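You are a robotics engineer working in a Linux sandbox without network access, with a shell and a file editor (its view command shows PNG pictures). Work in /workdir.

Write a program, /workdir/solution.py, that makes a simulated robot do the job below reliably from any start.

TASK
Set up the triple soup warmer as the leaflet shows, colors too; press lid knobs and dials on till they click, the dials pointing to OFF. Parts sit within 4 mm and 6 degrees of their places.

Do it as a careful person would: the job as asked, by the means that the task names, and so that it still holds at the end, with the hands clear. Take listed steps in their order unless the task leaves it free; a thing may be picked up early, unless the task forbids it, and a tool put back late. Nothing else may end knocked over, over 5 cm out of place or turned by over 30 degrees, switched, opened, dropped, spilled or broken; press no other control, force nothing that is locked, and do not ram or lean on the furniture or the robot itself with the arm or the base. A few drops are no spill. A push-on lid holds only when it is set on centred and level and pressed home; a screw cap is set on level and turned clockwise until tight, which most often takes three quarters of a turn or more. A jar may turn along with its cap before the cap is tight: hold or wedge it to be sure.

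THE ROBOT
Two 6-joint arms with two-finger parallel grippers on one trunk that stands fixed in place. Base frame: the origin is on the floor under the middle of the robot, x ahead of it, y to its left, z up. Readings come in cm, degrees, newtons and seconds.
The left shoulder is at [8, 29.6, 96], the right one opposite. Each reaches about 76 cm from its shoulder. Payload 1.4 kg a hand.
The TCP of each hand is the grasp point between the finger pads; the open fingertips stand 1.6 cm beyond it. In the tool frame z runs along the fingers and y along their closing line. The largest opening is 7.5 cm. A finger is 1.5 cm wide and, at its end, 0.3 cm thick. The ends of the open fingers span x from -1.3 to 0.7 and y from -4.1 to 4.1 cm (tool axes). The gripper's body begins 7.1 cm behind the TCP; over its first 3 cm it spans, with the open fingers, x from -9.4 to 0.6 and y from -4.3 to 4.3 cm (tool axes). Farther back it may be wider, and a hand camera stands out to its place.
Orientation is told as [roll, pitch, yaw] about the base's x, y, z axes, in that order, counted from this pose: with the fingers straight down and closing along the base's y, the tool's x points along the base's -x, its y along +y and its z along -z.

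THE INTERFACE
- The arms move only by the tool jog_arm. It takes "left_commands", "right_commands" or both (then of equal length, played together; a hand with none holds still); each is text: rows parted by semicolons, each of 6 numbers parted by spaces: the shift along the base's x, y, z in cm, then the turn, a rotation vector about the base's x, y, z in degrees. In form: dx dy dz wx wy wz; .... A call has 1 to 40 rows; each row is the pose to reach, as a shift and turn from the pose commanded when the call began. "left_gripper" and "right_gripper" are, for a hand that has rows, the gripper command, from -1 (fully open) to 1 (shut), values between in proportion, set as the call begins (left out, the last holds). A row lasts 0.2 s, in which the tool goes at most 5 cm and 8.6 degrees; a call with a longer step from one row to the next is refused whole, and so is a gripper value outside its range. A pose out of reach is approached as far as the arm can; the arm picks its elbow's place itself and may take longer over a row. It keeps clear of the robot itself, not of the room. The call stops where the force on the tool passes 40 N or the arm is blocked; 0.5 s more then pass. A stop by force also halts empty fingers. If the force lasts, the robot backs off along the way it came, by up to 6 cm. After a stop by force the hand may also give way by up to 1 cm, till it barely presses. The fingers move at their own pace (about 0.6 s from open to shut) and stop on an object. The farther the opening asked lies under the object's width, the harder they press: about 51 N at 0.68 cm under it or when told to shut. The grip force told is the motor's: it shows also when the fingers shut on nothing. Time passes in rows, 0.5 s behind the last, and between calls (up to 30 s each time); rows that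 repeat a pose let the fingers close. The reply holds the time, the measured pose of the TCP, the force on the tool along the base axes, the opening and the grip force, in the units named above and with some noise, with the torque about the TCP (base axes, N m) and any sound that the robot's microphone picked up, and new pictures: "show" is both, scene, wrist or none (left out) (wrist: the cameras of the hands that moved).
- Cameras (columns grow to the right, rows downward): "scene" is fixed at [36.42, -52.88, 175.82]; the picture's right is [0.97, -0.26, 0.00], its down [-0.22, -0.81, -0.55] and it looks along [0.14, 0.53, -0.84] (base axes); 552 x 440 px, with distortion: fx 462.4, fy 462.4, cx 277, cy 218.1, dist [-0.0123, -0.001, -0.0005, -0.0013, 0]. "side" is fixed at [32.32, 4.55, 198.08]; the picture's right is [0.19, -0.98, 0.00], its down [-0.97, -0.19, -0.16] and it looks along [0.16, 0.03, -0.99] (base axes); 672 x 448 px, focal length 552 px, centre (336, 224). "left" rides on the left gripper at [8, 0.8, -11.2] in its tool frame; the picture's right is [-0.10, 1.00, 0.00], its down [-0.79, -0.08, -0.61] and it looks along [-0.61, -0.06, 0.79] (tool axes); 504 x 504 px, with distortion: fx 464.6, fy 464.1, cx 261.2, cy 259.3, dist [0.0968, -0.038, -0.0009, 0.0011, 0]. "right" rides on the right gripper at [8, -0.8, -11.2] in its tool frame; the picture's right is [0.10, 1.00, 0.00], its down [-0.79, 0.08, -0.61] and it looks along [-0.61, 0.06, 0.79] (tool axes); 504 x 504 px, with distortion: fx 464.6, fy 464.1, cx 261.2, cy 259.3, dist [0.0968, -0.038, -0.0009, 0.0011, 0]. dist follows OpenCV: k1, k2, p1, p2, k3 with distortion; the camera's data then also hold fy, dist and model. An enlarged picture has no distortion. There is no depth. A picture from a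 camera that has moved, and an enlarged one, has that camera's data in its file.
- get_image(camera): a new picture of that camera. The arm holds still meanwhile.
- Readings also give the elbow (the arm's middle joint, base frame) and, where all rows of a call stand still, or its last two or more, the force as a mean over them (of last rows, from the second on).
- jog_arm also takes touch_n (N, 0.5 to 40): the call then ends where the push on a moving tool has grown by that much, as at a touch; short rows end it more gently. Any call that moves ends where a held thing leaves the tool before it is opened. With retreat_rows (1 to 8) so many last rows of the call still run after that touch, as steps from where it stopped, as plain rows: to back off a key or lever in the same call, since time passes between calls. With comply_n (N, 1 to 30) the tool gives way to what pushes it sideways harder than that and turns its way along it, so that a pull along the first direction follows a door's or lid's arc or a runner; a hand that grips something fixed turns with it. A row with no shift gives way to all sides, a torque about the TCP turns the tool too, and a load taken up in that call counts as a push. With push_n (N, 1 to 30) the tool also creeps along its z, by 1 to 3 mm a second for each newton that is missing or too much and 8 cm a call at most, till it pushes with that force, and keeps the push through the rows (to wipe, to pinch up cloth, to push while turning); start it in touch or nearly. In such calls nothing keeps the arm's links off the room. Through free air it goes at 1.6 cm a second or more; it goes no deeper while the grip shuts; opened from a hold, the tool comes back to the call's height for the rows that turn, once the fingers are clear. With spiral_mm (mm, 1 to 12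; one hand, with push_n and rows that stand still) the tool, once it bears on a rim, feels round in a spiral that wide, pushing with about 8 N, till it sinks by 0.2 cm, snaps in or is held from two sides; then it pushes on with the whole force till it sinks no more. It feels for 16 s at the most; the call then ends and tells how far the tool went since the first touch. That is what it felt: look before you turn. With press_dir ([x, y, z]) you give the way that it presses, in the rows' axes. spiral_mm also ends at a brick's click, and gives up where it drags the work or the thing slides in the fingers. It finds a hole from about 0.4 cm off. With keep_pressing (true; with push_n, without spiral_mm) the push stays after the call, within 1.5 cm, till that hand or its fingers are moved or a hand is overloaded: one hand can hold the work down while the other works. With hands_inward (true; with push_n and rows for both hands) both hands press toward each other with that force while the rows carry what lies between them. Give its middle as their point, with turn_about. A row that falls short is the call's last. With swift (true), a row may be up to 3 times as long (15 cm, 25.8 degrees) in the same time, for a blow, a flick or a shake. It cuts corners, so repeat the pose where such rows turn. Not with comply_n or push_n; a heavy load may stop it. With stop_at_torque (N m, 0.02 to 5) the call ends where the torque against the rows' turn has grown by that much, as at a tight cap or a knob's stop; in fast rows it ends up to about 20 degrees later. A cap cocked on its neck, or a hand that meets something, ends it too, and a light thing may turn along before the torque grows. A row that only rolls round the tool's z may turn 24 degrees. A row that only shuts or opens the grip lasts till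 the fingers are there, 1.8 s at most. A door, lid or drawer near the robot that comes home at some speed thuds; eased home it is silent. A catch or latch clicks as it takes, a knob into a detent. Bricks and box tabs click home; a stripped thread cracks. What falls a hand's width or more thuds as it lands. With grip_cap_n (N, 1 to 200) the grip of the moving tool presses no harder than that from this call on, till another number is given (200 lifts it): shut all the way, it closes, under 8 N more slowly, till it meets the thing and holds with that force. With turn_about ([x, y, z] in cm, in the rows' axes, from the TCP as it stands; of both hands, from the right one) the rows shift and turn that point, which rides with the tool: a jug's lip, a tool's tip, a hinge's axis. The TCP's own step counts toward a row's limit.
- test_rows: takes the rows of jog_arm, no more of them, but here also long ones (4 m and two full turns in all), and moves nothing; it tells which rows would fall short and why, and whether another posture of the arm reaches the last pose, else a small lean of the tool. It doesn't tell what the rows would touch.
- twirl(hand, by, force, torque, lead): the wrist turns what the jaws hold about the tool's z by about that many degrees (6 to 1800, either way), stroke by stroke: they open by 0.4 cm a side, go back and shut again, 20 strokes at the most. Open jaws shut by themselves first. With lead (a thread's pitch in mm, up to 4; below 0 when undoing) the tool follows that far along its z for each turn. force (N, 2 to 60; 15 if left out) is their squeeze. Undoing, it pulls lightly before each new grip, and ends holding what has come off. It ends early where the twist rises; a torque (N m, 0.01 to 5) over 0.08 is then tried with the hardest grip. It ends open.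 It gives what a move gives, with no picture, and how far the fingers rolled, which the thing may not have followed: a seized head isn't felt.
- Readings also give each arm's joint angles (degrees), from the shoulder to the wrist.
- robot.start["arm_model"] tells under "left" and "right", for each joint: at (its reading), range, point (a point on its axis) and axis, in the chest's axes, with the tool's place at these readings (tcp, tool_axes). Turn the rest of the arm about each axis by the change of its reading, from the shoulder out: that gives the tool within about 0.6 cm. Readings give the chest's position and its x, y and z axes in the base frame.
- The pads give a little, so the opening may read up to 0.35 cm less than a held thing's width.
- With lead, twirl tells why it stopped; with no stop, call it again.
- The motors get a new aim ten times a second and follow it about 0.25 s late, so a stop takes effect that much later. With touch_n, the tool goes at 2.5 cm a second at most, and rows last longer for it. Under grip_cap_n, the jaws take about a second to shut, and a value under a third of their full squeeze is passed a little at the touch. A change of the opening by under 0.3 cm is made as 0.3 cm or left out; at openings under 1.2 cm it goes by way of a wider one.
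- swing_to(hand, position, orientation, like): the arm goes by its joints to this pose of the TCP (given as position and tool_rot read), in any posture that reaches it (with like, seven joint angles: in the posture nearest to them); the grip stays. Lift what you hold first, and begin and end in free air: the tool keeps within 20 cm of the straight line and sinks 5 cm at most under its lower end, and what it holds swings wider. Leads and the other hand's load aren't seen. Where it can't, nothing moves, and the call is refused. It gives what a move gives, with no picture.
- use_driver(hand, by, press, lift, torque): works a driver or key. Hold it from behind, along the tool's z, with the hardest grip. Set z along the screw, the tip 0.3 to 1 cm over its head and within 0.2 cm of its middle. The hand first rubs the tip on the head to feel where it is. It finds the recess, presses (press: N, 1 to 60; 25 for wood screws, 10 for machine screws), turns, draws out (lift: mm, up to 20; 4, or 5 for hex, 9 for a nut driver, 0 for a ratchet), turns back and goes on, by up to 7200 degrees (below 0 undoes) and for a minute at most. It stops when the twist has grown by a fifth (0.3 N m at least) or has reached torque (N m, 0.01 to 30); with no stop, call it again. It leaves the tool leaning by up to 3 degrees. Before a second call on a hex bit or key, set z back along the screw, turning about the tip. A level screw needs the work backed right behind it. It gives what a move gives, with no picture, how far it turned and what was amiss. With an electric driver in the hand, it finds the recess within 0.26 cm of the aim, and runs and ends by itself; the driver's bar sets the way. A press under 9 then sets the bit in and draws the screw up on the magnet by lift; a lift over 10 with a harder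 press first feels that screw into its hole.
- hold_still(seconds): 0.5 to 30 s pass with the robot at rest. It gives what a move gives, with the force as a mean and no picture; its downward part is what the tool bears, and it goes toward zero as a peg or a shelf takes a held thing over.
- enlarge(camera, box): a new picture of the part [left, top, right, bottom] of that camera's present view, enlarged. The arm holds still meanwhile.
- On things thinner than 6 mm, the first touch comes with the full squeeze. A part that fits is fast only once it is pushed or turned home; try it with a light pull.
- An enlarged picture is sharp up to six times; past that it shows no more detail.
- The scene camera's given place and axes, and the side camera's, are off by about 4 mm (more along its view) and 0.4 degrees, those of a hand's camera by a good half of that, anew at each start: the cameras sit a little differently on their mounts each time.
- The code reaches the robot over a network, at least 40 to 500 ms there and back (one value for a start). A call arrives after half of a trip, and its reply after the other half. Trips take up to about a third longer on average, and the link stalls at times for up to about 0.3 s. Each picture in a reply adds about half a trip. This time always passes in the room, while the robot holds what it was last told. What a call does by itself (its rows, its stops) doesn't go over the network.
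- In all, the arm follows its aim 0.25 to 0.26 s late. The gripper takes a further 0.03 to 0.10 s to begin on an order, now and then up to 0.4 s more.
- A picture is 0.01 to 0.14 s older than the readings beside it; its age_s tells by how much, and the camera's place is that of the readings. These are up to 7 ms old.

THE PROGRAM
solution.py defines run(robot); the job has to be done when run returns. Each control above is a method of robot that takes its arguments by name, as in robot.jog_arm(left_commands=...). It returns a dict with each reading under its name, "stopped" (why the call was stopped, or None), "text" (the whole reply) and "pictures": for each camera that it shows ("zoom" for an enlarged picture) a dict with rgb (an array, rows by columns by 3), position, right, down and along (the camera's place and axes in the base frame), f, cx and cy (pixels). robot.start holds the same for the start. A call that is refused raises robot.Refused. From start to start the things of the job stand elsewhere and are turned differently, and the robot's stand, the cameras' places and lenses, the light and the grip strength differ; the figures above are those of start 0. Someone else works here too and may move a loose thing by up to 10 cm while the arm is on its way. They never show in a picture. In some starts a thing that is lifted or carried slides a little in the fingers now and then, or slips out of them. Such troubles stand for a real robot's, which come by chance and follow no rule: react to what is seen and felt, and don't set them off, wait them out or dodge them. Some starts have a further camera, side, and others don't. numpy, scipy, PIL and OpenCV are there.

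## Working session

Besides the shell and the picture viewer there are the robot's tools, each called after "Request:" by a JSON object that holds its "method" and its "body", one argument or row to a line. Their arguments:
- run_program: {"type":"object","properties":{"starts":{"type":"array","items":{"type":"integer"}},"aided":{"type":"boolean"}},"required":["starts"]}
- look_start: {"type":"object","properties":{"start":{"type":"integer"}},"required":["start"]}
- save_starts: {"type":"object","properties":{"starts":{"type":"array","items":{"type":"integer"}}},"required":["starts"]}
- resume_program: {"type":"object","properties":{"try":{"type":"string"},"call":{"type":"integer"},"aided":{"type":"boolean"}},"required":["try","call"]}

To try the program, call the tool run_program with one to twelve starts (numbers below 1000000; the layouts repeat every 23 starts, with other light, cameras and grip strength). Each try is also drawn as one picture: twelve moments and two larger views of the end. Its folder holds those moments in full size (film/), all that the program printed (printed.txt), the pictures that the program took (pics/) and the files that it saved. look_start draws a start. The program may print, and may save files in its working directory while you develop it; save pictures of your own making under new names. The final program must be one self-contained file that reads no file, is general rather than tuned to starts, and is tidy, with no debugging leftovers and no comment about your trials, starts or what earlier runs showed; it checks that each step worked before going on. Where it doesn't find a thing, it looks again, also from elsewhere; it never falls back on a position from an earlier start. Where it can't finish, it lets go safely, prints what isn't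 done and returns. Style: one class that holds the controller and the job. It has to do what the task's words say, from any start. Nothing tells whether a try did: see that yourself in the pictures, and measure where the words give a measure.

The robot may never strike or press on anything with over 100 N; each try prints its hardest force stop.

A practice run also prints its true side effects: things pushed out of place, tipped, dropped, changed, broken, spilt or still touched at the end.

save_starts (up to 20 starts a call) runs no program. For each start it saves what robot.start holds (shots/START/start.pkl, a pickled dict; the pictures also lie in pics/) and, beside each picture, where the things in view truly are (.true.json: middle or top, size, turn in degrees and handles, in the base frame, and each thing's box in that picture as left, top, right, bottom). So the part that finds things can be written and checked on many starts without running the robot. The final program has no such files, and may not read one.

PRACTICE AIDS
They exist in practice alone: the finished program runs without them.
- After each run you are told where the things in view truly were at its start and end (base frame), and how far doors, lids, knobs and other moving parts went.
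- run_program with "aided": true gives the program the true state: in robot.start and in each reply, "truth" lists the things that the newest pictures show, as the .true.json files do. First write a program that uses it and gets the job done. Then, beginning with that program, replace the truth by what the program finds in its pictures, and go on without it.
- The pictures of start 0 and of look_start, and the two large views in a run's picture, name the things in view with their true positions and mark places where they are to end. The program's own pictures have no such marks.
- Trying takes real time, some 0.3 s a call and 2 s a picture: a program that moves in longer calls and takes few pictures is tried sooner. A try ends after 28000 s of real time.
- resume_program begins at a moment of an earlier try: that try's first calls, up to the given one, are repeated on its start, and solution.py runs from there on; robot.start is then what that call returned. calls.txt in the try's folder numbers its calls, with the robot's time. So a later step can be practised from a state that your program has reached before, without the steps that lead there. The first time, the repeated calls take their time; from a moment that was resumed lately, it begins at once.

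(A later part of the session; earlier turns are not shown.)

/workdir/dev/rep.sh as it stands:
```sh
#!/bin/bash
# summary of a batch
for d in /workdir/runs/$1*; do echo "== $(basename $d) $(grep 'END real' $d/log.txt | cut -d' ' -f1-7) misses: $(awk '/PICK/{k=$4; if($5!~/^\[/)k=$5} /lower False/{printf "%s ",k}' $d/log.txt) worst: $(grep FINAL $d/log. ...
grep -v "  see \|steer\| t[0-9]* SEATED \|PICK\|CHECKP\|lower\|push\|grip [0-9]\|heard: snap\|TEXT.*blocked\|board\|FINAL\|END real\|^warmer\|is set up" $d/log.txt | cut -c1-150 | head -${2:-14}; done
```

```bash
cd /workdir; dev/rep.sh 027 16; sed -n '/CHECKPOINT cup/,/CHECKPOINT crock/p' runs/027_start59/log.txt | cut -c1-220
```

```text
== 027_start58 499 t972 END real 2175 cpu 190 misses: dial rest rest  worst: knob green 0.34
482 t964 REVIEW
487 t972 CONFIRM True [63.82 17.77 73.99 | -0.0 0.1 -3.0] lean 0
== 027_start59 556 t1037 END real 2189 cpu 268 misses:  worst: knob red 0.26
    TEXT 233 stopped in row 5 (left hand): the held thing left the tool; the commanded pose is now the measured one
the cup slipped out of the fingers
234 t434 MISHAP in carry_out
239 t441 LOCATE cup True [50.7 52.3 75. ] 3 [50.19 51.92 74.80 | -0.4 0.0 0.2]
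242 t441 CONFIRM True [50.18 51.93 74.80 | -0.2 0.0 0.2] lean 0
242 t441 NOT SEATED cup [-24.27 40.92 -1.66 | -0.1 0.0 0.2]
242 t441 REVIEW
246 t441 CONFIRM True [65.43 17.78 73.99 | -0.1 -0.0 0.0] lean 0
    TEXT 264 stopped in row 5 (left hand): the held thing left the tool; the commanded pose is now the measured one
the cup slipped out of the fingers
265 t479 MISHAP in carry_out
270 t485 LOCATE cup True [50.57 52.16 75.  ] 3 [50.46 51.64 74.81 | -0.3 0.0 0.0]
273 t485 CONFIRM True [50.45 51.64 74.80 | -0.3 0.1 0.1] lean 0
273 t485 NOT SEATED cup [-24.00 40.59 -1.65 | -0.2 0.1 0.0]
273 t485 REVIEW
277 t485 CONFIRM True [65.44 17.82 73.99 | -0.1 -0.0 0.0] lean 0
== 027_start60 460 t882 END real 2011 cpu 210 misses:  worst: crock red 0.23
443 t874 REVIEW
448 t882 CONFIRM True [64.45 17.92 73.99 | -0.1 0.0 -0.2] lean 0
== 027_start61 502 t938 END real 2104 cpu 237 misses: marker  worst: lid cream 0.21
the knob isn't where it was
439 t853 MISHAP in carry_out
443 t864 LOCATE knob True [ 51.86 -18.61  75.  ] 2 [47.95 -27.46 74.85 | -0.6 -0.8 -0.3]
445 t864 CONFIRM True [47.94 -27.47 74.84 | -0.6 -0.5 -0.6] lean 1
445 t864 NOT SEATED knob [-17.76 -31.32 -10.18 | -0.5 -0.4 -2.5]
445 t864 REVIEW
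449 t864 CONFIRM True [64.50 18.04 73.99 | -0.0 0.1 -0.0] lean 0
485 t930 REVIEW
490 t938 CONFIRM True [64.50 18.02 73.99 | -0.0 0.1 -0.0] lean 0
== 027_start62 478 t1005 END real 2134 cpu 204 misses:  worst: crock green 0.21
461 t998 REVIEW
466 t1005 CONFIRM True [63.73 18.39 73.99 | -0.0 0.0 2.6] lean 0
== 027_start63 487 t958 END real 2096 cpu 196 misses: rest rest  worst: crock green 0.24
470 t950 REVIEW
475 t958 CONFIRM True [63.87 17.66 74.00 | -0.0 -0.0 -0.1] lean 0
== 027_start64 517 t1174 END real 2375 cpu 219 misses: marker marker  worst: crock cream 0.21
500 t1165 REVIEW
505 t1174 CONFIRM True [64.99 18.04 73.99 | -0.1 0.0 -0.1] lean 0
== 027_start65 487 t990 END real 2113 cpu 187 misses: rest rest  worst: lid green 0.25
470 t982 REVIEW
475 t990 CONFIRM True [63.91 18.06 73.98 | -0.1 0.1 0.1] lean 0
== 027_start66 467 t877 END real 2004 cpu 189 misses:  worst: knob green 0.25
450 t870 REVIEW
455 t877 CONFIRM True [64.46 18.34 73.99 | -0.0 0.0 -2.9] lean 0
== 027_start67 513 t1106 END real 2261 cpu 231 misses: rest crock  worst: crock green 0.23
the grip on the lid failed
372 t822 MISHAP in carry_out
373 t824 REVIEW
378 t829 CONFIRM True [63.79 16.81 74.02 | -0.0 -0.0 0.2] lean 0
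496 t1098 REVIEW
501 t1106 CONFIRM True [63.74 16.82 74.00 | -0.1 -0.1 0.3] lean 0
== 027_start68 504 t990 END real 2131 cpu 208 misses: rest  worst: lid red 0.22
487 t981 REVIEW
492 t990 CONFIRM True [64.75 17.09 73.99 | -0.0 0.1 0.4] lean 0
== 027_start69 468 t1124 END real 2243 cpu 212 misses:  worst: lid red 0.25
451 t1114 REVIEW
456 t1124 CONFIRM True [64.16 17.85 74.00 | -0.0 0.0 0.0] lean 0
226 t414 CHECKPOINT cup real 958 cpu 83 16:17:22
226 t414 PICK cup [50.19 51.99 74.78 | -0.3 0.1 8.5] left cost 9.3 tilt 64 az 24->-8 drop 1.7 to [73.54 11.15 84.48] final lean 0->0
228 t425   see left cr72 cr60 cr81 cu69 | cup [-7.19 -6.77 0.79 | -0.2 0.1 -0.0] sd[0.17 0.17 0.01]
228 t425   steer 0 [-0.24 -0.03 -0.1   0.16 -0.39  0.57] -> [-0.24 -0.03 -0.1   0.16 -0.39  0.57]
230 t428   see left cr80 cr44 cr86 cu77 | cup [-7.20 -6.78 0.80 | -0.2 0.2 -0.1] sd[0.17 0.17 0.01]
231 t430   steer 1 [ 0.14  0.07 -0.17  0.56 -0.29 -0.07] -> [ 0.1   0.03 -0.08  0.48 -0.21 -0.14]
232 t432   grip 0 -> 3.9
    TEXT 233 stopped in row 5 (left hand): the held thing left the tool; the commanded pose is now the measured one
the cup slipped out of the fingers
234 t434 MISHAP in carry_out
235 t436 CHECKPOINT cup real 995 cpu 87 16:18:03
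237 t441   see scene cr87 cr93 cr70 wa98 ra62 
238 t441   see side cr89 cr80 wa90 cr73 di76 ma92 
239 t441   see right wa77 cr77 cr83 ra72 cr73 ma93 
239 t441 LOCATE cup True [50.7 52.3 75. ] 3 [50.19 51.92 74.80 | -0.4 0.0 0.2]
240 t441   see scene cr87 cr98 cr87 ra87 cu87 | cup [50.20 51.93 74.85 | -0.3 -0.1 0.1] sd[0.21 0.22 0.16]
241 t441   see side cr91 cr75 wa85 ma91 cr49! cu78 | cup [50.19 51.93 74.81 | -0.2 -0.0 0.2] sd[0.2  0.21 0.04]
242 t441   see right cr91 cr80 cr87 ra81 wa45! ma98 cu90 | cup [50.18 51.93 74.80 | -0.2 0.0 0.2] sd[0.2  0.21 0.02]
242 t441 CONFIRM True [50.18 51.93 74.80 | -0.2 0.0 0.2] lean 0
242 t441 NOT SEATED cup [-24.27 40.92 -1.66 | -0.1 0.0 0.2]
242 t441 REVIEW
243 t441   see scene re56 ra45 ma82 di88 di92 ma72 wa90 | warmer [65.43 17.80 74.03 | -0.1 -0.0 0.0] sd[0.2  0.23 0.07]
244 t441   see side re54 ra67 re43! di85 di90 ma88 wa91 | warmer [65.44 17.78 74.01 | -0.1 -0.1 0.0] sd[0.2  0.22 0.02]
245 t441   see left re71 ma86 di86 re65 di97 ra72 wa89 | warmer [65.44 17.78 74.00 | -0.1 -0.1 0.0] sd[0.19 0.22 0.02]
246 t441   see right re50 re63 ma83 di89 ma94 di87 wa94 | warmer [65.43 17.78 73.99 | -0.1 -0.0 0.0] sd[0.19 0.22 0.01]
246 t441 CONFIRM True [65.43 17.78 73.99 | -0.1 -0.0 0.0] lean 0
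247 t441   see scene wa92 re54 ma73 di90 ra76 di88 ma75 re53 | rest [16.55 3.62 1.31 | 0.2 0.3 1.2] sd[0.03 0.15 0.05]
248 t441   see side wa94 re53 cr78 ra72 ma87 di83 ma88 re65 | rest [16.55 3.63 1.31 | 0.2 0.3 1.2] sd[0.03 0.15 0.05]
249 t441   see left wa89 re64 ma81 di85 ma87 re73 | rest [16.55 3.62 1.31 | 0.2 0.3 1.1] sd[0.03 0.14 0.05]
250 t441   see right wa92 cr80 ma97 ma93 di97 di94 ma96 re59 | rest [16.55 3.64 1.31 | 0.2 0.3 1.2] sd[0.03 0.14 0.05]
250 t441 SEATED dial [-0.01 0.01 0.03 | 0.1 -0.2 -0.6]
250 t441 SEATED cream marker [-0.06 0.03 0.00 | 0.1 0.1 -0.1]
250 t441 SEATED rest [0.00 0.07 0.00 | 0.3 0.1 0.6]
251 t441   see scene wa92 re51 re53 ma77 di93 di91 di91 ma78 re56 | rest [16.48 3.51 1.35 | 0.2 0.4 0.6] sd[0.03 0.14 0.05]
252 t441   see side wa96 re49 di79 ra69 ma94 re75 di87 ma84 re48 | rest [16.48 3.51 1.35 | 0.2 0.3 0.6] sd[0.03 0.14 0.05]
253 t441   see left wa91 re62 di89 ma100 ma74 di97 ma82 re70 | rest [16.48 3.50 1.35 | 0.2 0.3 0.6] sd[0.03 0.14 0.05]
254 t441   see right wa93 re61 ma83 cr81 di93 di100 di88 ma97 re50 | rest [16.48 3.52 1.35 | 0.2 0.3 0.6] sd[0.03 0.13 0.05]
254 t441 SEATED dial [-0.01 0.00 0.03 | -0.1 -0.2 -0.5]
254 t441 SEATED red marker [0.01 -0.02 -0.00 | 0.1 -0.2 0.7]
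254 t441 SEATED rest [-0.07 -0.02 0.03 | 0.1 0.2 0.1]
255 t441   see scene wa92 re57 li76 li70 kn96 kn93 di93 ma74 re53 | rest [16.59 3.24 1.40 | -0.0 0.4 -0.4] sd[0.04 0.19 0.06]
256 t441   see side wa93 li92 di83 ra79 ma92 re55 di81 ma88 re42 | rest [16.60 3.22 1.40 | -0.0 0.3 -0.5] sd[0.04 0.18 0.06]
257 t441   see left wa88 li78 ma93 di95 di93 ma86 re58 | rest [16.61 3.20 1.39 | -0.1 0.4 -0.5] sd[0.04 0.18 0.06]
258 t441   see right wa89 re48 re55 li88 di94 di88 ma84 re59 | rest [16.60 3.23 1.39 | -0.0 0.4 -0.5] sd[0.04 0.17 0.06]
258 t441 SEATED dial [-0.00 -0.00 0.03 | -0.1 -0.0 0.5]
258 t441 SEATED green marker [0.03 0.05 0.00 | -0.0 -0.2 0.6]
258 t441 SEATED rest [-0.00 -0.02 0.03 | -0.1 0.4 0.0]
258 t441 CHECKPOINT cup real 1064 cpu 107 16:19:36
258 t441 PICK cup [50.17 51.92 74.81 | -0.2 0.0 0.2] left cost 8.7 tilt 64 az 24->-8 drop 1.7 to [73.57 11.13 84.49] final lean 0->0
260 t470   see left cr72 cr65 cr70 cu72 | cup [50.15 51.91 74.82 | -0.2 0.1 0.1] sd[0.2  0.2  0.02]
260 t470   steer 0 [ 0.05 -0.05  0.15  0.38 -0.54  0.06] -> [ 0.05 -0.05  0.15  0.38 -0.54  0.06]
262 t473   see left cr80 cr59 cr85 cu77 | cup [50.14 51.91 74.83 | -0.2 0.1 0.1] sd[0.2  0.2  0.02]
262 t473   steer 0 [-0.    0.03 -0.09 -0.12 -0.24  0.08] -> [-0.    0.03 -0.09 -0.12 -0.24  0.08]
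263 t476   grip 0 -> 3.87
    TEXT 264 stopped in row 5 (left hand): the held thing left the tool; the commanded pose is now the measured one
the cup slipped out of the fingers
265 t479 MISHAP in carry_out
266 t481 CHECKPOINT cup real 1090 cpu 111 16:20:10
268 t485   see scene cr86 cr92 cr69 wa94 ra57 
269 t485   see side cr89 cr81 wa91 cr73 di75 ma92 
270 t485   see right wa76 cr80 cr84 ra73 cr67 ma96 
270 t485 LOCATE cup True [50.57 52.16 75.  ] 3 [50.46 51.64 74.81 | -0.3 0.0 0.0]
271 t485   see scene cr88 cr98 cr88 ra88 wa90 cu85 | cup [50.46 51.64 74.85 | -0.4 -0.1 0.0] sd[0.18 0.19 0.16]
272 t485   see side cr90 cr76 wa85 ma92 cr75 cu73 | cup [50.46 51.64 74.81 | -0.2 0.0 0.1] sd[0.18 0.18 0.04]
273 t485   see right cr93 cr80 cr87 ra86 wa48 ma98 cu87 | cup [50.45 51.64 74.80 | -0.3 0.1 0.1] sd[0.18 0.18 0.02]
273 t485 CONFIRM True [50.45 51.64 74.80 | -0.3 0.1 0.1] lean 0
273 t485 NOT SEATED cup [-24.00 40.59 -1.65 | -0.2 0.1 0.0]
273 t485 REVIEW
274 t485   see scene re57 ra45 ma78 di87 di91 ma73 wa90 | warmer [65.44 17.84 74.02 | -0.1 -0.0 0.0] sd[0.18 0.2  0.07]
275 t485   see side re61 ra66 re46 di83 di88 ma88 wa91 | warmer [65.44 17.82 74.00 | -0.1 -0.0 0.0] sd[0.17 0.19 0.02]
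276 t485   see left re71 ma85 re61 di88 di97 ra82 wa92 | warmer [65.44 17.82 74.00 | -0.1 -0.0 0.0] sd[0.17 0.19 0.02]
277 t485   see right re55 re70 ma83 di88 ma96 di89 wa94 | warmer [65.44 17.82 73.99 | -0.1 -0.0 0.0] sd[0.17 0.19 0.01]
277 t485 CONFIRM True [65.44 17.82 73.99 | -0.1 -0.0 0.0] lean 0
278 t485   see scene wa92 re54 ma75 di90 ra76 di89 ma74 re51 | rest [16.55 3.59 1.32 | 0.2 0.3 1.1] sd[0.03 0.12 0.05]
279 t485   see side wa96 re52 cr78 ra71 ma85 di83 ma89 re65 | rest [16.55 3.59 1.32 | 0.2 0.3 1.1] sd[0.03 0.12 0.04]
280 t485   see left wa90 re68 ma64 re100 di84 ma83 re72 | rest [16.55 3.58 1.32 | 0.2 0.3 1.0] sd[0.03 0.11 0.04]
281 t485   see right wa91 cr80 ma98 ma94 di97 di94 ma98 re59 | rest [16.55 3.60 1.32 | 0.2 0.3 1.1] sd[0.03 0.11 0.04]
281 t485 SEATED dial [-0.01 0.01 0.03 | 0.1 -0.2 -0.5]
281 t485 SEATED cream marker [-0.06 0.03 0.00 | 0.1 0.1 -0.1]
281 t485 SEATED rest [-0.00 0.07 0.01 | 0.3 0.2 0.6]
282 t485   see scene wa92 re55 re51 ma79 di93 di91 di91 ma77 re58 | rest [16.48 3.52 1.36 | 0.2 0.3 0.6] sd[0.03 0.11 0.04]
283 t485   see side wa96 re48 di79 ra71 ma94 re77 di89 ma84 re47 | rest [16.48 3.52 1.36 | 0.2 0.3 0.6] sd[0.03 0.11 0.04]
284 t485   see left wa91 re66 di87 ma100 ma67 di97 ma86 re73 | rest [16.48 3.51 1.36 | 0.2 0.3 0.5] sd[0.02 0.11 0.04]
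285 t485   see right wa90 re62 ma81 cr81 di92 di100 di89 ma96 re50 | rest [16.48 3.52 1.36 | 0.2 0.3 0.6] sd[0.02 0.11 0.04]
285 t485 SEATED dial [-0.01 -0.00 0.03 | -0.1 -0.2 -0.5]
285 t485 SEATED red marker [0.01 -0.02 -0.00 | 0.0 -0.2 0.7]
285 t485 SEATED rest [-0.07 -0.02 0.04 | 0.1 0.1 0.1]
286 t485   see scene wa91 re56 li78 li73 kn98 kn93 di93 ma72 re53 | rest [16.60 3.25 1.40 | -0.1 0.4 -0.4] sd[0.04 0.16 0.05]
287 t485   see side wa95 li92 di86 ra80 ma92 re57 di80 ma90 re42 | rest [16.60 3.24 1.40 | -0.1 0.3 -0.4] sd[0.03 0.15 0.05]
288 t485   see left wa87 li73 ma93 di95 di93 ma87 re49 | rest [16.60 3.24 1.40 | -0.1 0.3 -0.4] sd[0.03 0.15 0.05]
289 t485   see right wa93 re48 re60 li89 di93 di85 ma85 re57 | rest [16.60 3.26 1.40 | -0.1 0.3 -0.4] sd[0.03 0.15 0.05]
289 t485 SEATED dial [-0.00 -0.01 0.03 | -0.1 -0.0 0.4]
289 t485 SEATED green marker [0.02 0.05 -0.00 | -0.1 -0.1 0.6]
289 t485 SEATED rest [0.00 -0.03 0.03 | -0.2 0.3 0.0]
289 t485 CHECKPOINT cup real 1174 cpu 146 16:22:25
289 t485 PICK cup [50.45 51.63 74.80 | -0.3 0.1 0.1] left cost 8.7 tilt 64 az 24->-8 drop 1.7 to [73.58 11.17 84.49] final lean 0->0
291 t530   see left cr73 cr59 cr85 cu88 | cup [50.27 51.62 74.85 | -0.5 0.9 -0.3] sd[0.2  0.19 0.03]
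291 t530   steer 0 [-0.11 -0.05  0.13  0.51 -0.61 -0.13] -> [-0.11 -0.05  0.13  0.51 -0.61 -0.13]
293 t533   see left cr84 cr45 cr84 cu92 | cup [50.26 51.60 74.85 | -0.4 0.9 0.0] sd[0.18 0.18 0.03]
294 t535   steer 1 [ 0.23  0.17 -0.01  0.55 -0.46  0.32] -> [ 0.1   0.07  0.05  0.33 -0.2   0.24]
295 t537   grip 0 -> 3.9
297 t538   see left cr66 cr73 cr67 cu87 | cup [6.64 0.00 4.42 | 24.1 -113.5 -15.0] sd[0.11 0.06 0.05] inhand [6.64 0.00 4.42 | 24.1 -113.5 -15.0]
300 t552   see left re52 re32! cu93 | cup [8.92 -6.55 7.11 | 0.1 0.3 -31.6] sd[0.1  0.04 0.04] inhand [6.64 0.00 4.43 | 24.1 -113.5 -15.0]
301 t552   see right re53 re51 wa95 cu67 | cup [8.88 -6.52 7.13 | 0.1 -0.1 -31.6] sd[0.03 0.04 0.03] inhand [6.63 0.00 4.43 | 24.2 -113.9 -15.0]
303 t555   see left re53 re48 cu91 | cup [9.15 -6.74 6.45 | 0.1 -0.2 -32.0] sd[0.06 0.04 0.03] inhand [6.62 0.00 4.46 | 24.2 -114.0 -15.0]
305 t559   steer 2 [-0.12 -0.03 -0.7  -0.02  0.27  0.02] -> [ 0.17 -0.04  0.08 -0.1  -0.3   0.17]
305 t559   lower from [-0.17  0.04  0.97]
306 t561   lower True off [-0.1   0.17 -0.07  0.14  0.17  0.21] F [-0.8  0.2 -0.5]
306 t561   lower from [-0.1   0.17  0.43]
308 t563   push [-0. -0. -4.] 1 F [ 2.  -1.4  1.6] off [-0.35  0.14 -0.46]
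309 t565   lower True off [ 0.07  0.   -0.23  0.01  0.06 -0.05] F [-1.7  0.2 -0.5]
310 t566   grip 5.3 -> 5.28
312 t568   see left re46 re36! cu79 | cup [9.08 -6.75 2.54 | 0.1 0.5 -34.3] sd[0.12 0.07 0.04]
313 t568   see right re63 re52 di92 wa96 cu86 | cup [9.09 -6.77 2.53 | 0.0 0.3 -34.3] sd[0.05 0.05 0.02]
313 t568 SEATED cup [0.06 0.00 0.03 | 0.0 0.3 -34.3]
313 t568 CHECKPOINT crock real 1274 cpu 156 16:24:20
```

```bash
cd /workdir; grep -B14 -A40 "grip on the lid failed" runs/027_start67/log.txt | cut -c1-220
```

```text
360 t795   lower from [0.04 0.04 1.26]
361 t797   lower True off [0.06 0.05 0.27 0.11 0.1  0.12] F [-1.8 -0.1  2.8]
362 t798   grip 3.8 -> 3.77
364 t801   see left re38! re76 wa90 cr94 li78 | lid [-0.53 -0.18 6.52 | 0.7 -0.1 56.4] sd[0.08 0.14 0.05]
365 t801   see scene wa77 re59 re62 cr100 di85 ma76 cr89 li78 | lid [0.01 -0.00 6.54 | 0.9 -0.5 56.4] sd[0.07 0.05 0.06]
365 t801 SEATED lid [0.01 -0.00 0.10 | 0.9 -0.5 56.4]
365 t801 CHECKPOINT lid real 1721 cpu 144 16:32:28
365 t801 PICK lid [63.11 -13.26 74.79 | 0.0 -0.3 -0.5] right cost 0.4 tilt 36 az 16->24 drop 0.1 to [ 43.51 -12.17  78.43] RELAY lean 0->0
368 t816   see right re69 wa62 cr58 li90 | lid [7.19 6.82 0.79 | 0.0 -0.3 -0.5] sd[0.1  0.14 0.01]
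368 t816   steer 0 [-0.15  0.14 -0.12 -0.09 -0.14  0.09] -> [-0.15  0.14 -0.12 -0.09 -0.14  0.09]
370 t818   see right wa79 li79 | lid [7.19 6.82 0.79 | -0.0 -0.3 -0.5] sd[0.1  0.14 0.01]
370 t818   steer 0 [ 0.06  0.13 -0.26 -0.12 -0.11  0.06] -> [ 0.06  0.13 -0.26 -0.12 -0.11  0.06]
371 t821   grip 0 -> 0.0
372 t822   grip 3.8 -> 3.8
the grip on the lid failed
372 t822 MISHAP in carry_out
373 t824 REVIEW
375 t829   see scene li88 cr94 re60 cr92 cr100 li93 wa96 | warmer [63.80 16.88 73.94 | 0.1 -0.0 0.2] sd[0.24 0.26 0.07]
376 t829   see side cr87 li94 li95 re43 cr47 cr82 wa91 | warmer [63.79 16.81 74.02 | 0.0 -0.0 0.2] sd[0.23 0.25 0.02]
377 t829   see left cr98 re73 li86 cr90 ma88 di86 wa86 | warmer [63.79 16.81 74.01 | -0.1 -0.0 0.2] sd[0.23 0.25 0.02]
378 t829   see right cr91 re64 li74 li64 cr83 re70 wa60 | warmer [63.79 16.81 74.02 | -0.0 -0.0 0.2] sd[0.23 0.25 0.02]
378 t829 CONFIRM True [63.79 16.81 74.02 | -0.0 -0.0 0.2] lean 0
379 t829   see scene wa88 re60 cr93 ma90 cu100 di87 ma84 re64 cr83 li82 | lid [9.60 3.62 4.43 | 0.0 0.4 49.5] sd[0.05 0.08 0.04]
380 t829   see side wa96 cr89 re34! ma82 di90 di77 ma96 re27! cr89 li96 | lid [9.60 3.63 4.43 | 0.1 0.4 49.4] sd[0.05 0.08 0.04]
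381 t829   see left wa94 re57 cr98 cu69 re80 ma76 di81 ma83 re41! cr96 li70 | lid [9.60 3.62 4.43 | -0.0 0.4 49.4] sd[0.05 0.08 0.03]
382 t829   see right wa69 cr93 ma85 di96 ma96 cr81 di96 ma92 re50 cr84 li77 | lid [9.60 3.63 4.42 | -0.0 0.4 49.6] sd[0.05 0.08 0.03]
382 t829 SEATED dial [-0.01 0.00 0.03 | 0.2 -0.3 -1.1]
382 t829 SEATED cream marker [-0.01 0.03 -0.01 | 0.2 -0.4 0.1]
382 t829 SEATED rest [-0.04 0.08 0.00 | 0.3 0.2 0.2]
382 t829 SEATED cream crock [0.18 -0.00 0.03 | -0.2 0.2 -8.0]
382 t829 SEATED lid [0.03 0.01 0.05 | 0.2 -0.3 56.4]
383 t829   see scene wa86 li75 li94 re48 cr91 cr90 di87 ma77 re59 cu86 cr94 | red crock [9.35 3.35 -2.07 | -0.3 0.4 -38.2] sd[0.07 0.05 0.03]
384 t829   see side li95 wa92 cr92 cr60 li97 re33! di79 ma84 re32! cu61 cr88 | red crock [9.35 3.35 -2.06 | -0.3 0.4 -38.2] sd[0.07 0.04 0.03]
385 t829   see left li89 re66 wa87 li70 cr94 cr94 di89 ma83 re61 cu72 cr97 | red crock [9.36 3.34 -2.06 | -0.3 0.4 -38.3] sd[0.07 0.04 0.03]
386 t829   see right li61 li77 wa54 re46 cr82 cr94 di87 ma80 re63 cu58 cr93 | red crock [9.35 3.35 -2.07 | -0.3 0.4 -38.2] sd[0.07 0.04 0.03]
386 t829 SEATED dial [-0.00 0.00 0.03 | 0.1 -0.4 -0.9]
386 t829 SEATED red marker [-0.02 0.02 0.00 | -0.0 -0.2 -0.4]
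386 t829 SEATED rest [-0.02 -0.06 0.03 | -0.0 -0.0 -0.2]
386 t829 SEATED cup [-0.05 0.04 0.01 | -0.1 0.4 -7.4]
386 t829 SEATED red crock [0.01 -0.19 0.03 | -0.0 0.1 -39.1]
387 t829   see scene wa86 cr93 re69 di84 ma80 ra79 di86 ma78 re42 cu84 cr96 li86 | lid [9.65 3.26 4.45 | -0.2 0.2 7.0] sd[0.03 0.1  0.04]
388 t829   see side wa89 cr88 li92 ra19! re63 di79 di77 ma82 re44 cu66 cr59 li97 | lid [9.65 3.26 4.45 | -0.1 0.2 7.0] sd[0.03 0.1  0.04]
389 t829   see left wa84 cr98 li81 di87 ma94 di82 ma86 re72 cu81 cr92 li87 | lid [9.66 3.25 4.45 | -0.1 0.2 7.0] sd[0.03 0.09 0.04]
390 t829   see right wa73 cr91 re58 re52 li68 li95 di79 ma77 re77 cu50 cr90 li77 | lid [9.65 3.27 4.45 | -0.1 0.2 7.1] sd[0.02 0.09 0.04]
390 t829 SEATED dial [0.00 -0.00 0.03 | 0.0 -0.2 0.0]
390 t829 SEATED green marker [-0.02 -0.05 -0.01 | 0.1 -0.1 -0.5]
390 t829 SEATED rest [-0.01 -0.01 0.04 | 0.0 0.2 0.0]
390 t829 SEATED cup [-0.05 0.04 0.01 | -0.1 0.4 -7.4]
390 t829 SEATED green crock [0.18 -0.14 0.05 | 0.0 -0.1 -41.0]
390 t829 SEATED lid [0.04 0.05 0.03 | -0.1 0.0 48.1]
390 t829 CHECKPOINT lid real 1803 cpu 167 16:34:25
390 t829 PICK lid [64.08 -12.99 74.79 | -0.1 -0.1 0.3] right cost 0.5 tilt 40 az 16->24 drop 0.1 to [ 43.47 -12.17  78.4 ] RELAY lean 0->0
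392 t865   see right re71 wa63 li91 | lid [8.17 7.07 0.79 | -0.1 -0.2 0.3] sd[0.11 0.14 0.03]
392 t865   steer 0 [ 0.17  0.28  0.15 -0.59 -0.69  0.12] -> [ 0.17  0.28  0.15 -0.59 -0.69  0.12]
394 t868   see right wa90 cr35! li75 | lid [8.16 7.08 0.80 | -0.1 -0.2 0.2] sd[0.1  0.14 0.03]
```

```bash
cd /workdir; sed -n '/CHECKPOINT knob/,$p' runs/027_start58/log.txt | grep -v "SEATED \(dial\|rest\|.*marker\|cup\)" | cut -c1-200 | tail -75; for d in runs/025* runs/027*; do echo $(basename $d) $(grep "FINAL \(lid\|knob\|crock\)" $d/log.txt | awk '{printf "%s ",$4}'); done
```

```text
452 t912   push [ -0.  -0. -23.] 6 F [ 0.4 -0.2  1.1] off [-0.06  0.08  0.04]
453 t912   see left re65 li85 re27! cr81 cu82 li97 wa75 kn87 | knob [0.07 0.18 10.94 | 0.1 -0.0 30.4] sd[0.03 0.03 0.02] inhand [1.24 -0.03 1.91 | -47.3 -128.4 19.0]
454 t914   steer 1 [-0.07 -0.18  0.    0.    0.    0.  ] -> [-0.02 -0.06 -0.06  0.11 -0.22  0.01]
455 t915   grip 4.4 -> 4.42
457 t917   see left re64 re45 cu79 cr97 wa91 li94 li79 kn73 | knob [-0.04 0.06 2.87 | -0.8 -0.5 -16.2] sd[0.08 0.07 0.05]
457 t917 CHECKPOINT knob real 2060 cpu 172 16:36:54
457 t917 PICK knob [50.85 -18.96 74.80 | -0.3 -0.3 -1.6] right cost 2.2 tilt 52 az 14->31 drop 0.1 to [62.86  3.7  87.15] final lean 0->0
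460 t928   see right li76 re80 cr96 wa87 kn83 | knob [-4.48 1.39 0.80 | -0.2 -0.3 -1.1] sd[0.09 0.09 0.01]
460 t928   steer 0 [-0.04  0.02  0.19 -0.08 -0.34  0.17] -> [-0.04  0.02  0.19 -0.08 -0.34  0.17]
462 t931   see right li54 kn93 | knob [-4.48 1.39 0.80 | -0.2 -0.3 -1.1] sd[0.09 0.09 0.01]
462 t931   steer 0 [ 0.11  0.03 -0.05  0.12 -0.63 -0.08] -> [ 0.11  0.03 -0.05  0.12 -0.63 -0.08]
463 t933   grip 0 -> 2.64
465 t935   see right re63 li85 wa77 cr79 kn92 | knob [1.24 -0.00 2.01 | 18.0 -128.1 -8.9] sd[0.12 0.05 0.06] inhand [1.24 -0.00 2.01 | 18.0 -128.1 -8.9]
467 t942   see right re76 re68 li83 cu81 cr93 re49 li76 kn93 | knob [-0.19 -0.45 6.27 | 0.1 -0.0 -0.6] sd[0.09 0.04 0.03] inhand [1.23 -0.01 2.03 | 18.0 -128.3 -8.9]
469 t944   see right re77 re62 li89 cu65 cr95 re39! li78 kn76 | knob [-0.22 0.04 5.00 | 0.1 0.1 0.0] sd[0.08 0.03 0.03] inhand [1.23 -0.01 2.02 | 18.0 -128.4 -8.9]
472 t950   steer 3 [ 0.22  0.01 -0.52 -0.03 -0.06 -0.01] -> [0.09 0.01 0.1  0.11 0.09 0.01]
472 t950   lower from [-0.09 -0.01  1.25]
474 t953   push [-0. -0. -4.] 1 F [2.1 2.1 5. ] off [-0.19 -0.12 -0.4 ]
475 t954   lower True off [ 0.01 -0.08 -0.02 -0.1  -0.15 -0.07] F [-1.6 -0.6 -1.4]
    TEXT 476 heard: snap
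476 t958   push [ -0.  -0. -17.] 6 F [-0.5  0.3  0.6] off [-0.15 -0.16 -0.03]
477 t958   see right re73 li38! re65 cr73 li87 cr78 wa57 kn90 | knob [0.10 -13.72 10.99 | -0.1 0.3 17.6] sd[0.07 0.03 0.03] inhand [1.22 -0.00 2.03 | 18.0 -128.5 -8.9]
478 t961   steer 1 [-0.09  0.22  0.    0.    0.    0.  ] -> [-0.01  0.07  0.11 -0.12  0.01 -0.05]
479 t962   grip 4.4 -> 4.45
481 t964   see right re76 re67 li86 cr94 re39! cu27! li77 kn76 | knob [0.00 0.00 2.84 | 0.2 -1.0 0.4] sd[0.11 0.05 0.05]
482 t964   see left re66 wa94 cr73 li72 cr93 ma99 li86 | knob [0.02 0.00 2.84 | 0.3 -1.0 0.4] sd[0.1  0.05 0.05]
482 t964 REVIEW
484 t972   see scene li87 li84 re73 cr89 cr75 cr100 wa78 | warmer [63.84 17.84 73.93 | 0.1 -0.0 -2.9] sd[0.24 0.28 0.08]
485 t972   see side li43 li82 li47 cr70 cr76 cr78 wa86 | warmer [63.83 17.79 73.97 | 0.1 0.1 -3.0] sd[0.24 0.27 0.02]
486 t972   see left li83 li87 re83 cr95 cr80 ma86 wa82 | warmer [63.82 17.78 73.99 | -0.0 0.1 -3.0] sd[0.24 0.27 0.02]
487 t972   see right li86 re74 li77 li75 cr95 cr87 wa77 | warmer [63.82 17.77 73.99 | -0.0 0.1 -3.0] sd[0.24 0.27 0.02]
487 t972 CONFIRM True [63.82 17.77 73.99 | -0.0 0.1 -3.0] lean 0
488 t972   see scene wa88 li83 re70 cr84 kn93 ma94 di75 ma83 re62 cr80 li84 kn89 | knob [9.46 3.45 7.25 | -0.2 0.2 45.4] sd[0.05 0.09 0.04]
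489 t972   see side li39! wa88 cr70 re50 di77 ma60 di79 ma84 re57 cr81 li53 kn59 | knob [9.47 3.43 7.25 | -0.1 0.2 45.4] sd[0.05 0.08 0.04]
490 t972   see left wa87 re70 li84 cr96 cu69 kn83 di89 ma84 re71 cr90 li77 kn73 | knob [9.48 3.41 7.26 | -0.2 0.1 45.3] sd[0.05 0.08 0.04]
491 t972   see right li90 wa82 cr95 ma96 kn72 li83 di95 ma99 re62 cr88 li81 kn84 | knob [9.48 3.43 7.25 | -0.2 0.1 45.3] sd[0.04 0.08 0.03]
491 t972 SEATED cream crock [-0.16 0.13 0.04 | -0.0 0.1 -25.2]
491 t972 SEATED lid [0.08 0.02 0.04 | 0.0 -0.1 71.5]
491 t972 SEATED knob [0.03 -0.05 0.01 | -0.3 -0.3 -0.5]
492 t972   see scene wa81 li82 li91 re54 cr86 cr88 di84 ma83 re74 cu74 cr87 li84 kn91 | knob [9.37 3.81 7.26 | 0.1 0.2 32.1] sd[0.03 0.09 0.03]
493 t972   see side li55 li87 wa86 cr81 cr73 re45 di76 ma64 re45 cu67 cr69 li38! kn67 | knob [9.38 3.79 7.26 | 0.0 0.2 31.9] sd[0.03 0.09 0.03]
494 t972   see left wa82 re68 li89 li72 cr87 cr91 di86 ma86 re72 cu67 cr97 li82 kn83 | knob [9.39 3.77 7.26 | 0.0 0.2 31.8] sd[0.03 0.09 0.03]
495 t972   see right wa73 li73 li78 re54 cr88 cr90 di94 ma93 re74 cu83 cr95 li85 kn71 | knob [9.38 3.79 7.26 | 0.1 0.1 31.9] sd[0.03 0.09 0.03]
495 t972 SEATED red crock [0.12 0.19 0.04 | -0.0 0.1 -49.9]
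495 t972 SEATED lid [-0.06 -0.09 0.04 | 0.1 -0.1 96.4]
495 t972 SEATED knob [-0.01 0.01 -0.00 | -0.2 -0.2 -16.0]
496 t972   see scene wa84 li87 cr85 re71 di85 ma78 di81 ma89 re55 cu75 cr95 li85 kn88 | knob [9.15 3.82 7.28 | 0.2 0.1 21.4] sd[0.04 0.09 0.04]
497 t972   see side li38! wa81 cr70 re53 di78 ma60 di69 ma82 re45 cu74 cr76 li86 kn74 | knob [8.98 3.90 7.28 | 0.2 0.1 21.2] sd[0.05 0.09 0.07]
498 t972   see left wa86 li72 cr96 ma90 di84 kn95 di87 ma89 re68 cu83 cr88 li87 kn71 | knob [8.99 3.90 7.31 | 0.2 0.0 21.1] sd[0.04 0.09 0.05]
499 t972   see right wa79 li86 re69 re64 li81 cr93 di88 ma83 re60 cu64 cr84 li86 kn87 | knob [9.07 3.72 7.33 | 0.6 -0.3 21.7] sd[0.14 0.13 0.06]
499 t972 SEATED green crock [0.12 -0.19 0.06 | 0.2 -0.4 -47.1]
499 t972 SEATED lid [-0.05 -0.12 0.03 | -0.2 0.3 63.7]
499 t972 SEATED knob [-0.10 -0.05 0.05 | 0.3 -0.6 1.1]
The warmer is set up.
499 t972 END real 2175 cpu 190 joint offsets [array([-0.11,  1.24,  0.05,  2.59, -0.73, -1.21]), array([-0.08,  0.19,  0.12,  6.02,  1.06, -1.23])]
warmer [63.84 17.77 73.98 | -0.0 0.0 -2.9]
FINAL dial cream 0.01 [0.   0.01] z 3.62 lean 0.5 yaw 0.5
FINAL dial red 0.00 [ 0. -0.] z 3.62 lean 0.5 yaw -1.1
FINAL dial green 0.01 [ 0. -0.] z 3.63 lean 0.4 yaw -4.0
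FINAL marker cream 0.04 [ 0.01 -0.04] z 3.59 lean 0.5 yaw 0.3
FINAL marker red 0.05 [-0.02  0.05] z 3.60 lean 0.3 yaw 0.1
FINAL marker green 0.06 [-0.04  0.05] z 3.59 lean 0.1 yaw -0.3
FINAL rest cream 0.03 [ 0.02 -0.01] z 5.01 lean 0.4 yaw 0.4
FINAL rest red 0.04 [0.01 0.04] z 5.02 lean 0.2 yaw 0.1
FINAL rest green 0.05 [-0.03  0.04] z 5.02 lean 0.1 yaw 0.0
FINAL cup cream 0.02 [-0.01  0.02] z 2.51 lean 0.4 yaw -31.7
FINAL crock cream 0.20 [-0.16  0.13] z 1.64 lean 0.1 yaw -25.2
FINAL crock red 0.22 [0.12 0.19] z 1.64 lean 0.1 yaw -49.9
FINAL crock green 0.22 [ 0.12 -0.19] z 1.66 lean 0.4 yaw -47.1
FINAL lid cream 0.12 [-0.05  0.11] z 8.12 lean 0.0 yaw 46.3
FINAL lid red 0.18 [0.02 0.18] z 8.13 lean 0.1 yaw 46.5
FINAL lid green 0.25 [-0.05 -0.25] z 8.13 lean 0.1 yaw 16.6
FINAL knob cream 0.09 [-0.01  0.09] z 10.97 lean 0.4 yaw 45.8
FINAL knob red 0.18 [0.01 0.18] z 10.96 lean 0.3 yaw 30.5
FINAL knob green 0.34 [-0.13 -0.32] z 11.01 lean 0.7 yaw 17.7
025_start23 0.06 0.21 0.06 0.04 0.11 0.09 0.05 0.10
025_start24 0.06 0.22 0.21 0.14 0.10 0.18 0.15 0.07 0.17
025_start25 0.09 0.14 0.10 0.05 0.07 0.18 0.03 0.06 0.17
025_start26 0.09 0.15 0.15 0.05 0.13 0.12 0.09 0.15 0.16
025_start27 0.11 0.07 0.03 0.02 0.11 0.03 0.03 0.15 0.08
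025_start28 0.14 0.25 0.12 0.09 0.21 0.09 0.09 0.19 0.05
025_start37 0.25 0.17 0.19 0.17 0.10 0.12 0.17 0.09 0.10
025_start38 0.13 0.17 0.02 0.11 0.11 0.08 0.11 0.11 0.11
025_start39 0.09 0.18 0.15 0.12 0.14 0.19 0.13 0.11 0.19
025_start40 0.19 0.12 0.27 0.16 0.18 0.16 0.17 0.16 0.16
025_start41 0.13 0.20 0.17 0.01 0.21 0.21 0.02 0.20 0.20
025_start44 0.19 0.16 0.18 0.10 0.14 0.20 0.10 0.14 0.20
027_start58 0.20 0.22 0.22 0.12 0.18 0.25 0.09 0.18 0.34
027_start59 0.06 0.18 0.17 0.05 0.25 0.13 0.06 0.26 0.13
027_start60 0.11 0.23 0.18 0.08 0.22 0.11 0.06 0.21 0.09
027_start61 0.21 0.20 0.12 0.21 0.09 0.16 0.21 0.08 0.16
027_start62 0.19 0.17 0.21 0.09 0.12 0.16 0.09 0.12 0.13
027_start63 0.12 0.17 0.24 0.13 0.16 0.20 0.14 0.17 0.19
027_start64 0.21 0.16 0.04 0.07 0.11 0.02 0.06 0.12 0.03
027_start65 0.23 0.12 0.22 0.20 0.04 0.25 0.18 0.05 0.25
027_start66 0.05 0.17 0.21 0.04 0.18 0.23 0.06 0.16 0.25
027_start67 0.07 0.20 0.23 0.12 0.18 0.13 0.06 0.17 0.13
027_start68 0.19 0.21 0.12 0.12 0.22 0.15 0.11 0.18 0.10
027_start69 0.25 0.22 0.20 0.19 0.25 0.25 0.20 0.25 0.21
```

```bash
cd /workdir; for d in runs/025* runs/027*; do echo $(basename $d) $(grep "FINAL dial" $d/log.txt | awk '{printf "%s ",$NF}') "|" $(grep "FINAL marker" $d/log.txt | awk '{printf "%s ",$NF}'); done; sed -n '/CHECKPOINT dial/,/CHECKPOINT marker/p' runs/027_start58/log.txt | cut -c1-200
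```

```text
025_start23 -1.8 -0.6 0.2 | 0.4 -0.2 -0.3
025_start24 -1.4 -0.2 0.5 | 0.8 -0.2 -0.2
025_start25 -2.0 -0.6 0.6 | -0.2 -0.3 0.2
025_start26 -1.0 -1.0 0.9 | -0.3 0.1 0.1
025_start27 0.1 0.9 0.6 | 0.6 0.2 0.1
025_start28 -0.9 -0.7 0.2 | 0.2 -0.2 -0.0
025_start37 -1.2 -1.0 -0.2 | 0.5 -0.1 0.2
025_start38 -1.1 -0.4 0.6 | 0.2 -0.2 0.0
025_start39 -0.5 0.2 1.1 | 0.3 0.3 -0.4
025_start40 -1.0 0.0 1.1 | 0.7 0.3 -1.2
025_start41 -1.5 -0.4 -0.2 | 0.1 0.1 0.3
025_start44 -1.5 -1.0 0.8 | -0.3 -0.3 -0.4
027_start58 0.5 -1.1 -4.0 | 0.3 0.1 -0.3
027_start59 -0.5 -0.6 0.4 | -0.0 0.8 0.7
027_start60 -0.8 -0.2 0.5 | 0.1 -0.2 -0.3
027_start61 0.8 -0.6 0.3 | 0.3 0.1 -0.4
027_start62 -0.4 -0.1 0.7 | 0.4 0.6 -0.2
027_start63 -1.6 -0.4 0.4 | 0.5 -0.2 -0.3
027_start64 -1.1 -1.7 -0.1 | -0.3 -0.0 0.1
027_start65 -1.1 -1.0 0.4 | 0.1 0.5 -0.4
027_start66 -1.3 -0.8 0.3 | -0.1 1.0 -0.0
027_start67 -1.2 -0.9 -0.0 | 0.1 -0.3 -0.5
027_start68 -1.4 -0.3 -0.0 | -0.1 0.2 0.0
027_start69 -1.3 -0.5 0.7 | 0.2 0.1 -0.5
18 t30 CHECKPOINT dial real 66 cpu 9 15:59:34
18 t30 PICK dial [45.47 -13.91 74.80 | 0.1 -0.0 -37.8] left cost 3.9 tilt 28 az -46->-11 drop 0.1 to [55.03 28.64 79.72] final lean 0->0
20 t49   see left li79 li78 di85 li70 di82 kn82 di89 | dial [-10.50 6.17 0.81 | 0.1 0.1 -38.5] sd[0.1  0.12 0.02]
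21 t51   steer 1 [-0.07 -0.58  0.92 -1.17 -0.28 -0.93] -> [-0.13 -0.02  0.43  0.03 -0.2  -0.5 ]
23 t53   see left di85 li81 li85 kn80 kn84 li85 di89 | dial [-10.50 6.16 0.81 | 0.1 0.1 -38.7] sd[0.1  0.12 0.02]
23 t53   steer 0 [ 0.   -0.1  -0.18 -0.26 -0.27 -0.48] -> [ 0.   -0.1  -0.18 -0.26 -0.27 -0.48]
24 t55   grip 0 -> 2.91
26 t56   see left li80 di85 li94 kn70 li82 kn79 di84 | dial [0.54 -0.02 2.21 | -10.0 -151.3 2.6] sd[0.1  0.05 0.1 ] inhand [0.54 -0.02 2.21 | -10.0 -151.3 2.6]
28 t66   see left wa96 di75 | dial [-9.46 9.65 7.21 | -0.8 -0.0 1.4] sd[0.07 0.04 0.05] inhand [0.53 -0.02 2.20 | -12.2 -151.1 2.8]
30 t69   see left wa97 di87 | dial [-9.52 10.16 5.55 | -0.3 -0.2 0.8] sd[0.06 0.04 0.04] inhand [0.53 -0.02 2.18 | -13.0 -151.4 2.8]
31 t69   see right re58 re43 cr90 cr73 ma90 ra83 wa78 di82 | dial [-9.48 10.14 5.53 | -0.3 -0.3 0.8] sd[0.03 0.03 0.03] inhand [0.51 -0.02 2.21 | -13.0 -151.4 2.8]
32 t72   steer 1 [ 0.08 -0.05 -0.23  0.35  0.24 -0.79] -> [ 0.08 -0.05 -0.1   0.35  0.27 -0.79]
32 t72   lower from [-0.08  0.05  1.5 ]
33 t74   lower True off [ 0.01 -0.15  0.08 -0.17 -0.04  0.24] F [ 0.  -0.1  1. ]
    TEXT 34 heard: snap
34 t77   push [ -0.  -0. -17.] 6 F [ 2.6 -0.9 -2.2] off [ 0.04 -0.09  0.11]
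35 t78   grip 4.6 -> 4.58
37 t80   see left wa95 di90 | dial [-9.47 10.11 3.68 | -0.1 0.2 1.6] sd[0.09 0.05 0.07]
37 t80 CHECKPOINT dial real 169 cpu 20 16:01:37
37 t80 PICK dial [45.06 -9.23 74.81 | -0.0 0.0 26.1] left cost 4.5 tilt 26 az -6->-35 drop 0.1 to [54.05 15.22 79.72] final lean 0->0
39 t92   see left li77 li88 kn83 kn86 di86 kn93 di87 | dial [-10.53 10.96 0.81 | -0.0 0.0 26.5] sd[0.13 0.1  0.02]
39 t92   steer 0 [-0.1  -0.19 -0.18 -0.24  0.2  -0.12] -> [-0.1  -0.19 -0.18 -0.24  0.2  -0.12]
41 t95   see left li74 kn75 kn82 li71 di89 ra48! di92 | dial [-10.53 10.95 0.81 | -0.0 0.0 26.5] sd[0.13 0.1  0.02]
42 t97   steer 1 [ 0.08 -0.09 -0.18 -0.11 -0.27 -0.09] -> [ 0.07 -0.09  0.03 -0.15 -0.26  0.03]
43 t98   grip 0 -> 2.86
45 t100   see left li78 li73 kn83 kn73 di83 ra49 di89 | dial [0.40 -0.01 2.07 | -42.8 -148.5 9.6] sd[0.08 0.06 0.09] inhand [0.40 -0.01 2.07 | -42.8 -148.5 9.6]
47 t108   see left li74 li77 wa90 di90 | dial [-9.41 -3.43 7.34 | -0.1 0.3 -0.3] sd[0.06 0.05 0.05] inhand [0.41 -0.02 2.08 | -42.3 -148.4 9.6]
49 t110   see left li69 li66 wa83 di92 | dial [-9.46 -3.41 5.67 | -0.2 0.2 -0.3] sd[0.05 0.05 0.05] inhand [0.41 -0.01 2.07 | -42.1 -148.5 9.5]
50 t110   see right cr85 ma92 ma91 di83 ra57 re81 wa86 di89 | dial [-9.45 -3.41 5.66 | -0.2 0.1 -0.3] sd[0.03 0.03 0.03] inhand [0.41 -0.02 2.07 | -42.1 -148.6 9.5]
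51 t113   steer 1 [ 0.05  0.01 -0.36  0.21 -0.06  0.31] -> [ 0.07  0.03 -0.16  0.15 -0.16  0.31]
51 t113   lower from [-0.07 -0.03  1.56]
52 t115   lower True off [ 0.01  0.03  0.16 -0.1  -0.1   0.03] F [ 0.  -1.3  0.8]
53 t118   push [ -0.  -0. -17.] 6 F [-1.  -0.5  1.8] off [0.01 0.03 0.2 ]
    TEXT 54 heard: snap
54 t122   push [ -0.  -0. -23.] 6 F [ 0.4 -0.5  3. ] off [ 0.   -0.02  0.1 ]
55 t123   grip 4.6 -> 4.58
57 t125   see left li82 li66 wa90 di67 | dial [-9.39 -3.43 3.63 | -1.6 -1.0 2.6] sd[0.07 0.06 0.08]
57 t125 CHECKPOINT dial real 266 cpu 29 16:03:33
57 t125 PICK dial [45.04 -18.81 74.82 | 0.1 0.0 68.8] right cost 5.1 tilt 30 az 77->5 drop 0.1 to [53.27  1.43 79.71] final lean 0->0
60 t136   see right li96 wa65 kn84 re19! ra10! re9! di77 | dial [-10.49 1.37 0.82 | 0.0 0.1 69.5] sd[0.11 0.11 0.01]
61 t140   steer 1 [-0.42  0.31  0.26  0.05 -0.57  0.29] -> [-0.27 -0.03  0.09 -0.66 -0.97 -0.29]
63 t141   see right li89 kn75 wa52 ra33! ma95 re24! di91 | dial [-10.49 1.38 0.82 | 0.0 0.1 69.5] sd[0.11 0.11 0.01]
64 t144   steer 1 [ 0.2  -0.21 -0.21 -0.4  -0.63  0.07] -> [ 0.13  0.06  0.01 -0.05 -0.64  0.23]
65 t145   grip 0 -> 2.91
67 t147   see right li92 kn80 wa60 kn72 li94 ma93 di96 | dial [0.59 -0.01 2.05 | 10.0 -150.1 -3.2] sd[0.1  0.05 0.09] inhand [0.59 -0.01 2.05 | 10.0 -150.1 -3.2]
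69 t157   see right li93 wa90 di94 | dial [-9.68 -17.18 6.98 | -1.1 0.7 -0.1] sd[0.07 0.04 0.05] inhand [0.61 -0.02 2.03 | 10.0 -149.9 -3.2]
71 t159   see right li92 wa89 di87 | dial [-9.50 -16.92 5.16 | -0.4 0.4 0.3] sd[0.07 0.03 0.05] inhand [0.62 -0.01 2.02 | 10.1 -149.9 -3.0]
72 t159   see left di86 ma86 li86 li89 re69 kn97 wa94 di83 | dial [-9.50 -16.92 5.14 | -0.4 0.4 0.3] sd[0.04 0.03 0.03] inhand [0.62 -0.01 2.02 | 10.1 -149.9 -3.1]
75 t166   steer 3 [ 0.1   0.01  0.16  0.43 -0.47 -0.26] -> [-0.1  -0.01 -0.14  0.51 -0.05 -0.23]
75 t166   lower from [0.1  0.01 1.54]
77 t169   push [-0. -0. -4.] 1 F [2.1 1.9 6.8] off [0.18 0.09 0.61]
78 t174   push [ 0.8  0.  -4. ] 21 F [1.7 1.2 3.8] off [0.15 0.05 0.63]
78 t174   lower False off [ 0.15  0.05  0.63  0.2  -0.36 -0.06] F [1.7 1.2 3.8]
80 t176   see right li91 wa91 di89 | dial [-9.53 -16.93 5.40 | -0.1 0.5 -0.0] sd[0.05 0.03 0.04] inhand [0.62 -0.01 2.02 | 10.1 -149.8 -2.9]
81 t176   see left di86 ma84 li84 li91 re64 kn95 wa93 di86 | dial [-9.52 -16.92 5.39 | -0.1 0.5 -0.0] sd[0.03 0.03 0.03] inhand [0.62 -0.01 2.03 | 10.1 -149.8 -2.9]
81 t176   steer 0 [ 0.02 -0.03 -0.09  0.05 -0.47  0.03] -> [ 0.02 -0.03 -0.09  0.05 -0.47  0.03]
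81 t176   lower from [-0.02  0.03  1.49]
83 t180   push [-0. -0. -4.] 1 F [1.  0.3 1.8] off [-0.03  0.01 -0.03]
83 t180   lower True off [-0.03  0.01 -0.03  0.04  0.2   0.09] F [1.  0.3 1.8]
84 t183   push [ -0.  -0. -17.] 6 F [-1.5 -0.6 -0.7] off [-0.04 -0.01 -0.07]
    TEXT 85 heard: snap
85 t187   push [ -0.  -0. -23.] 6 F [0.7 0.8 0.9] off [ 0.07  0.01 -0.1 ]
86 t188   grip 4.6 -> 4.56
88 t190   see right li92 wa91 di88 | dial [-9.41 -16.91 3.64 | -0.0 0.2 -2.2] sd[0.09 0.04 0.07]
89 t190   see left re56 ma79 li79 di85 li90 ra21! wa94 di81 | dial [-9.41 -16.90 3.63 | -0.1 0.1 -2.3] sd[0.04 0.03 0.03]
89 t190 CHECKPOINT marker real 432 cpu 39 16:06:32
```

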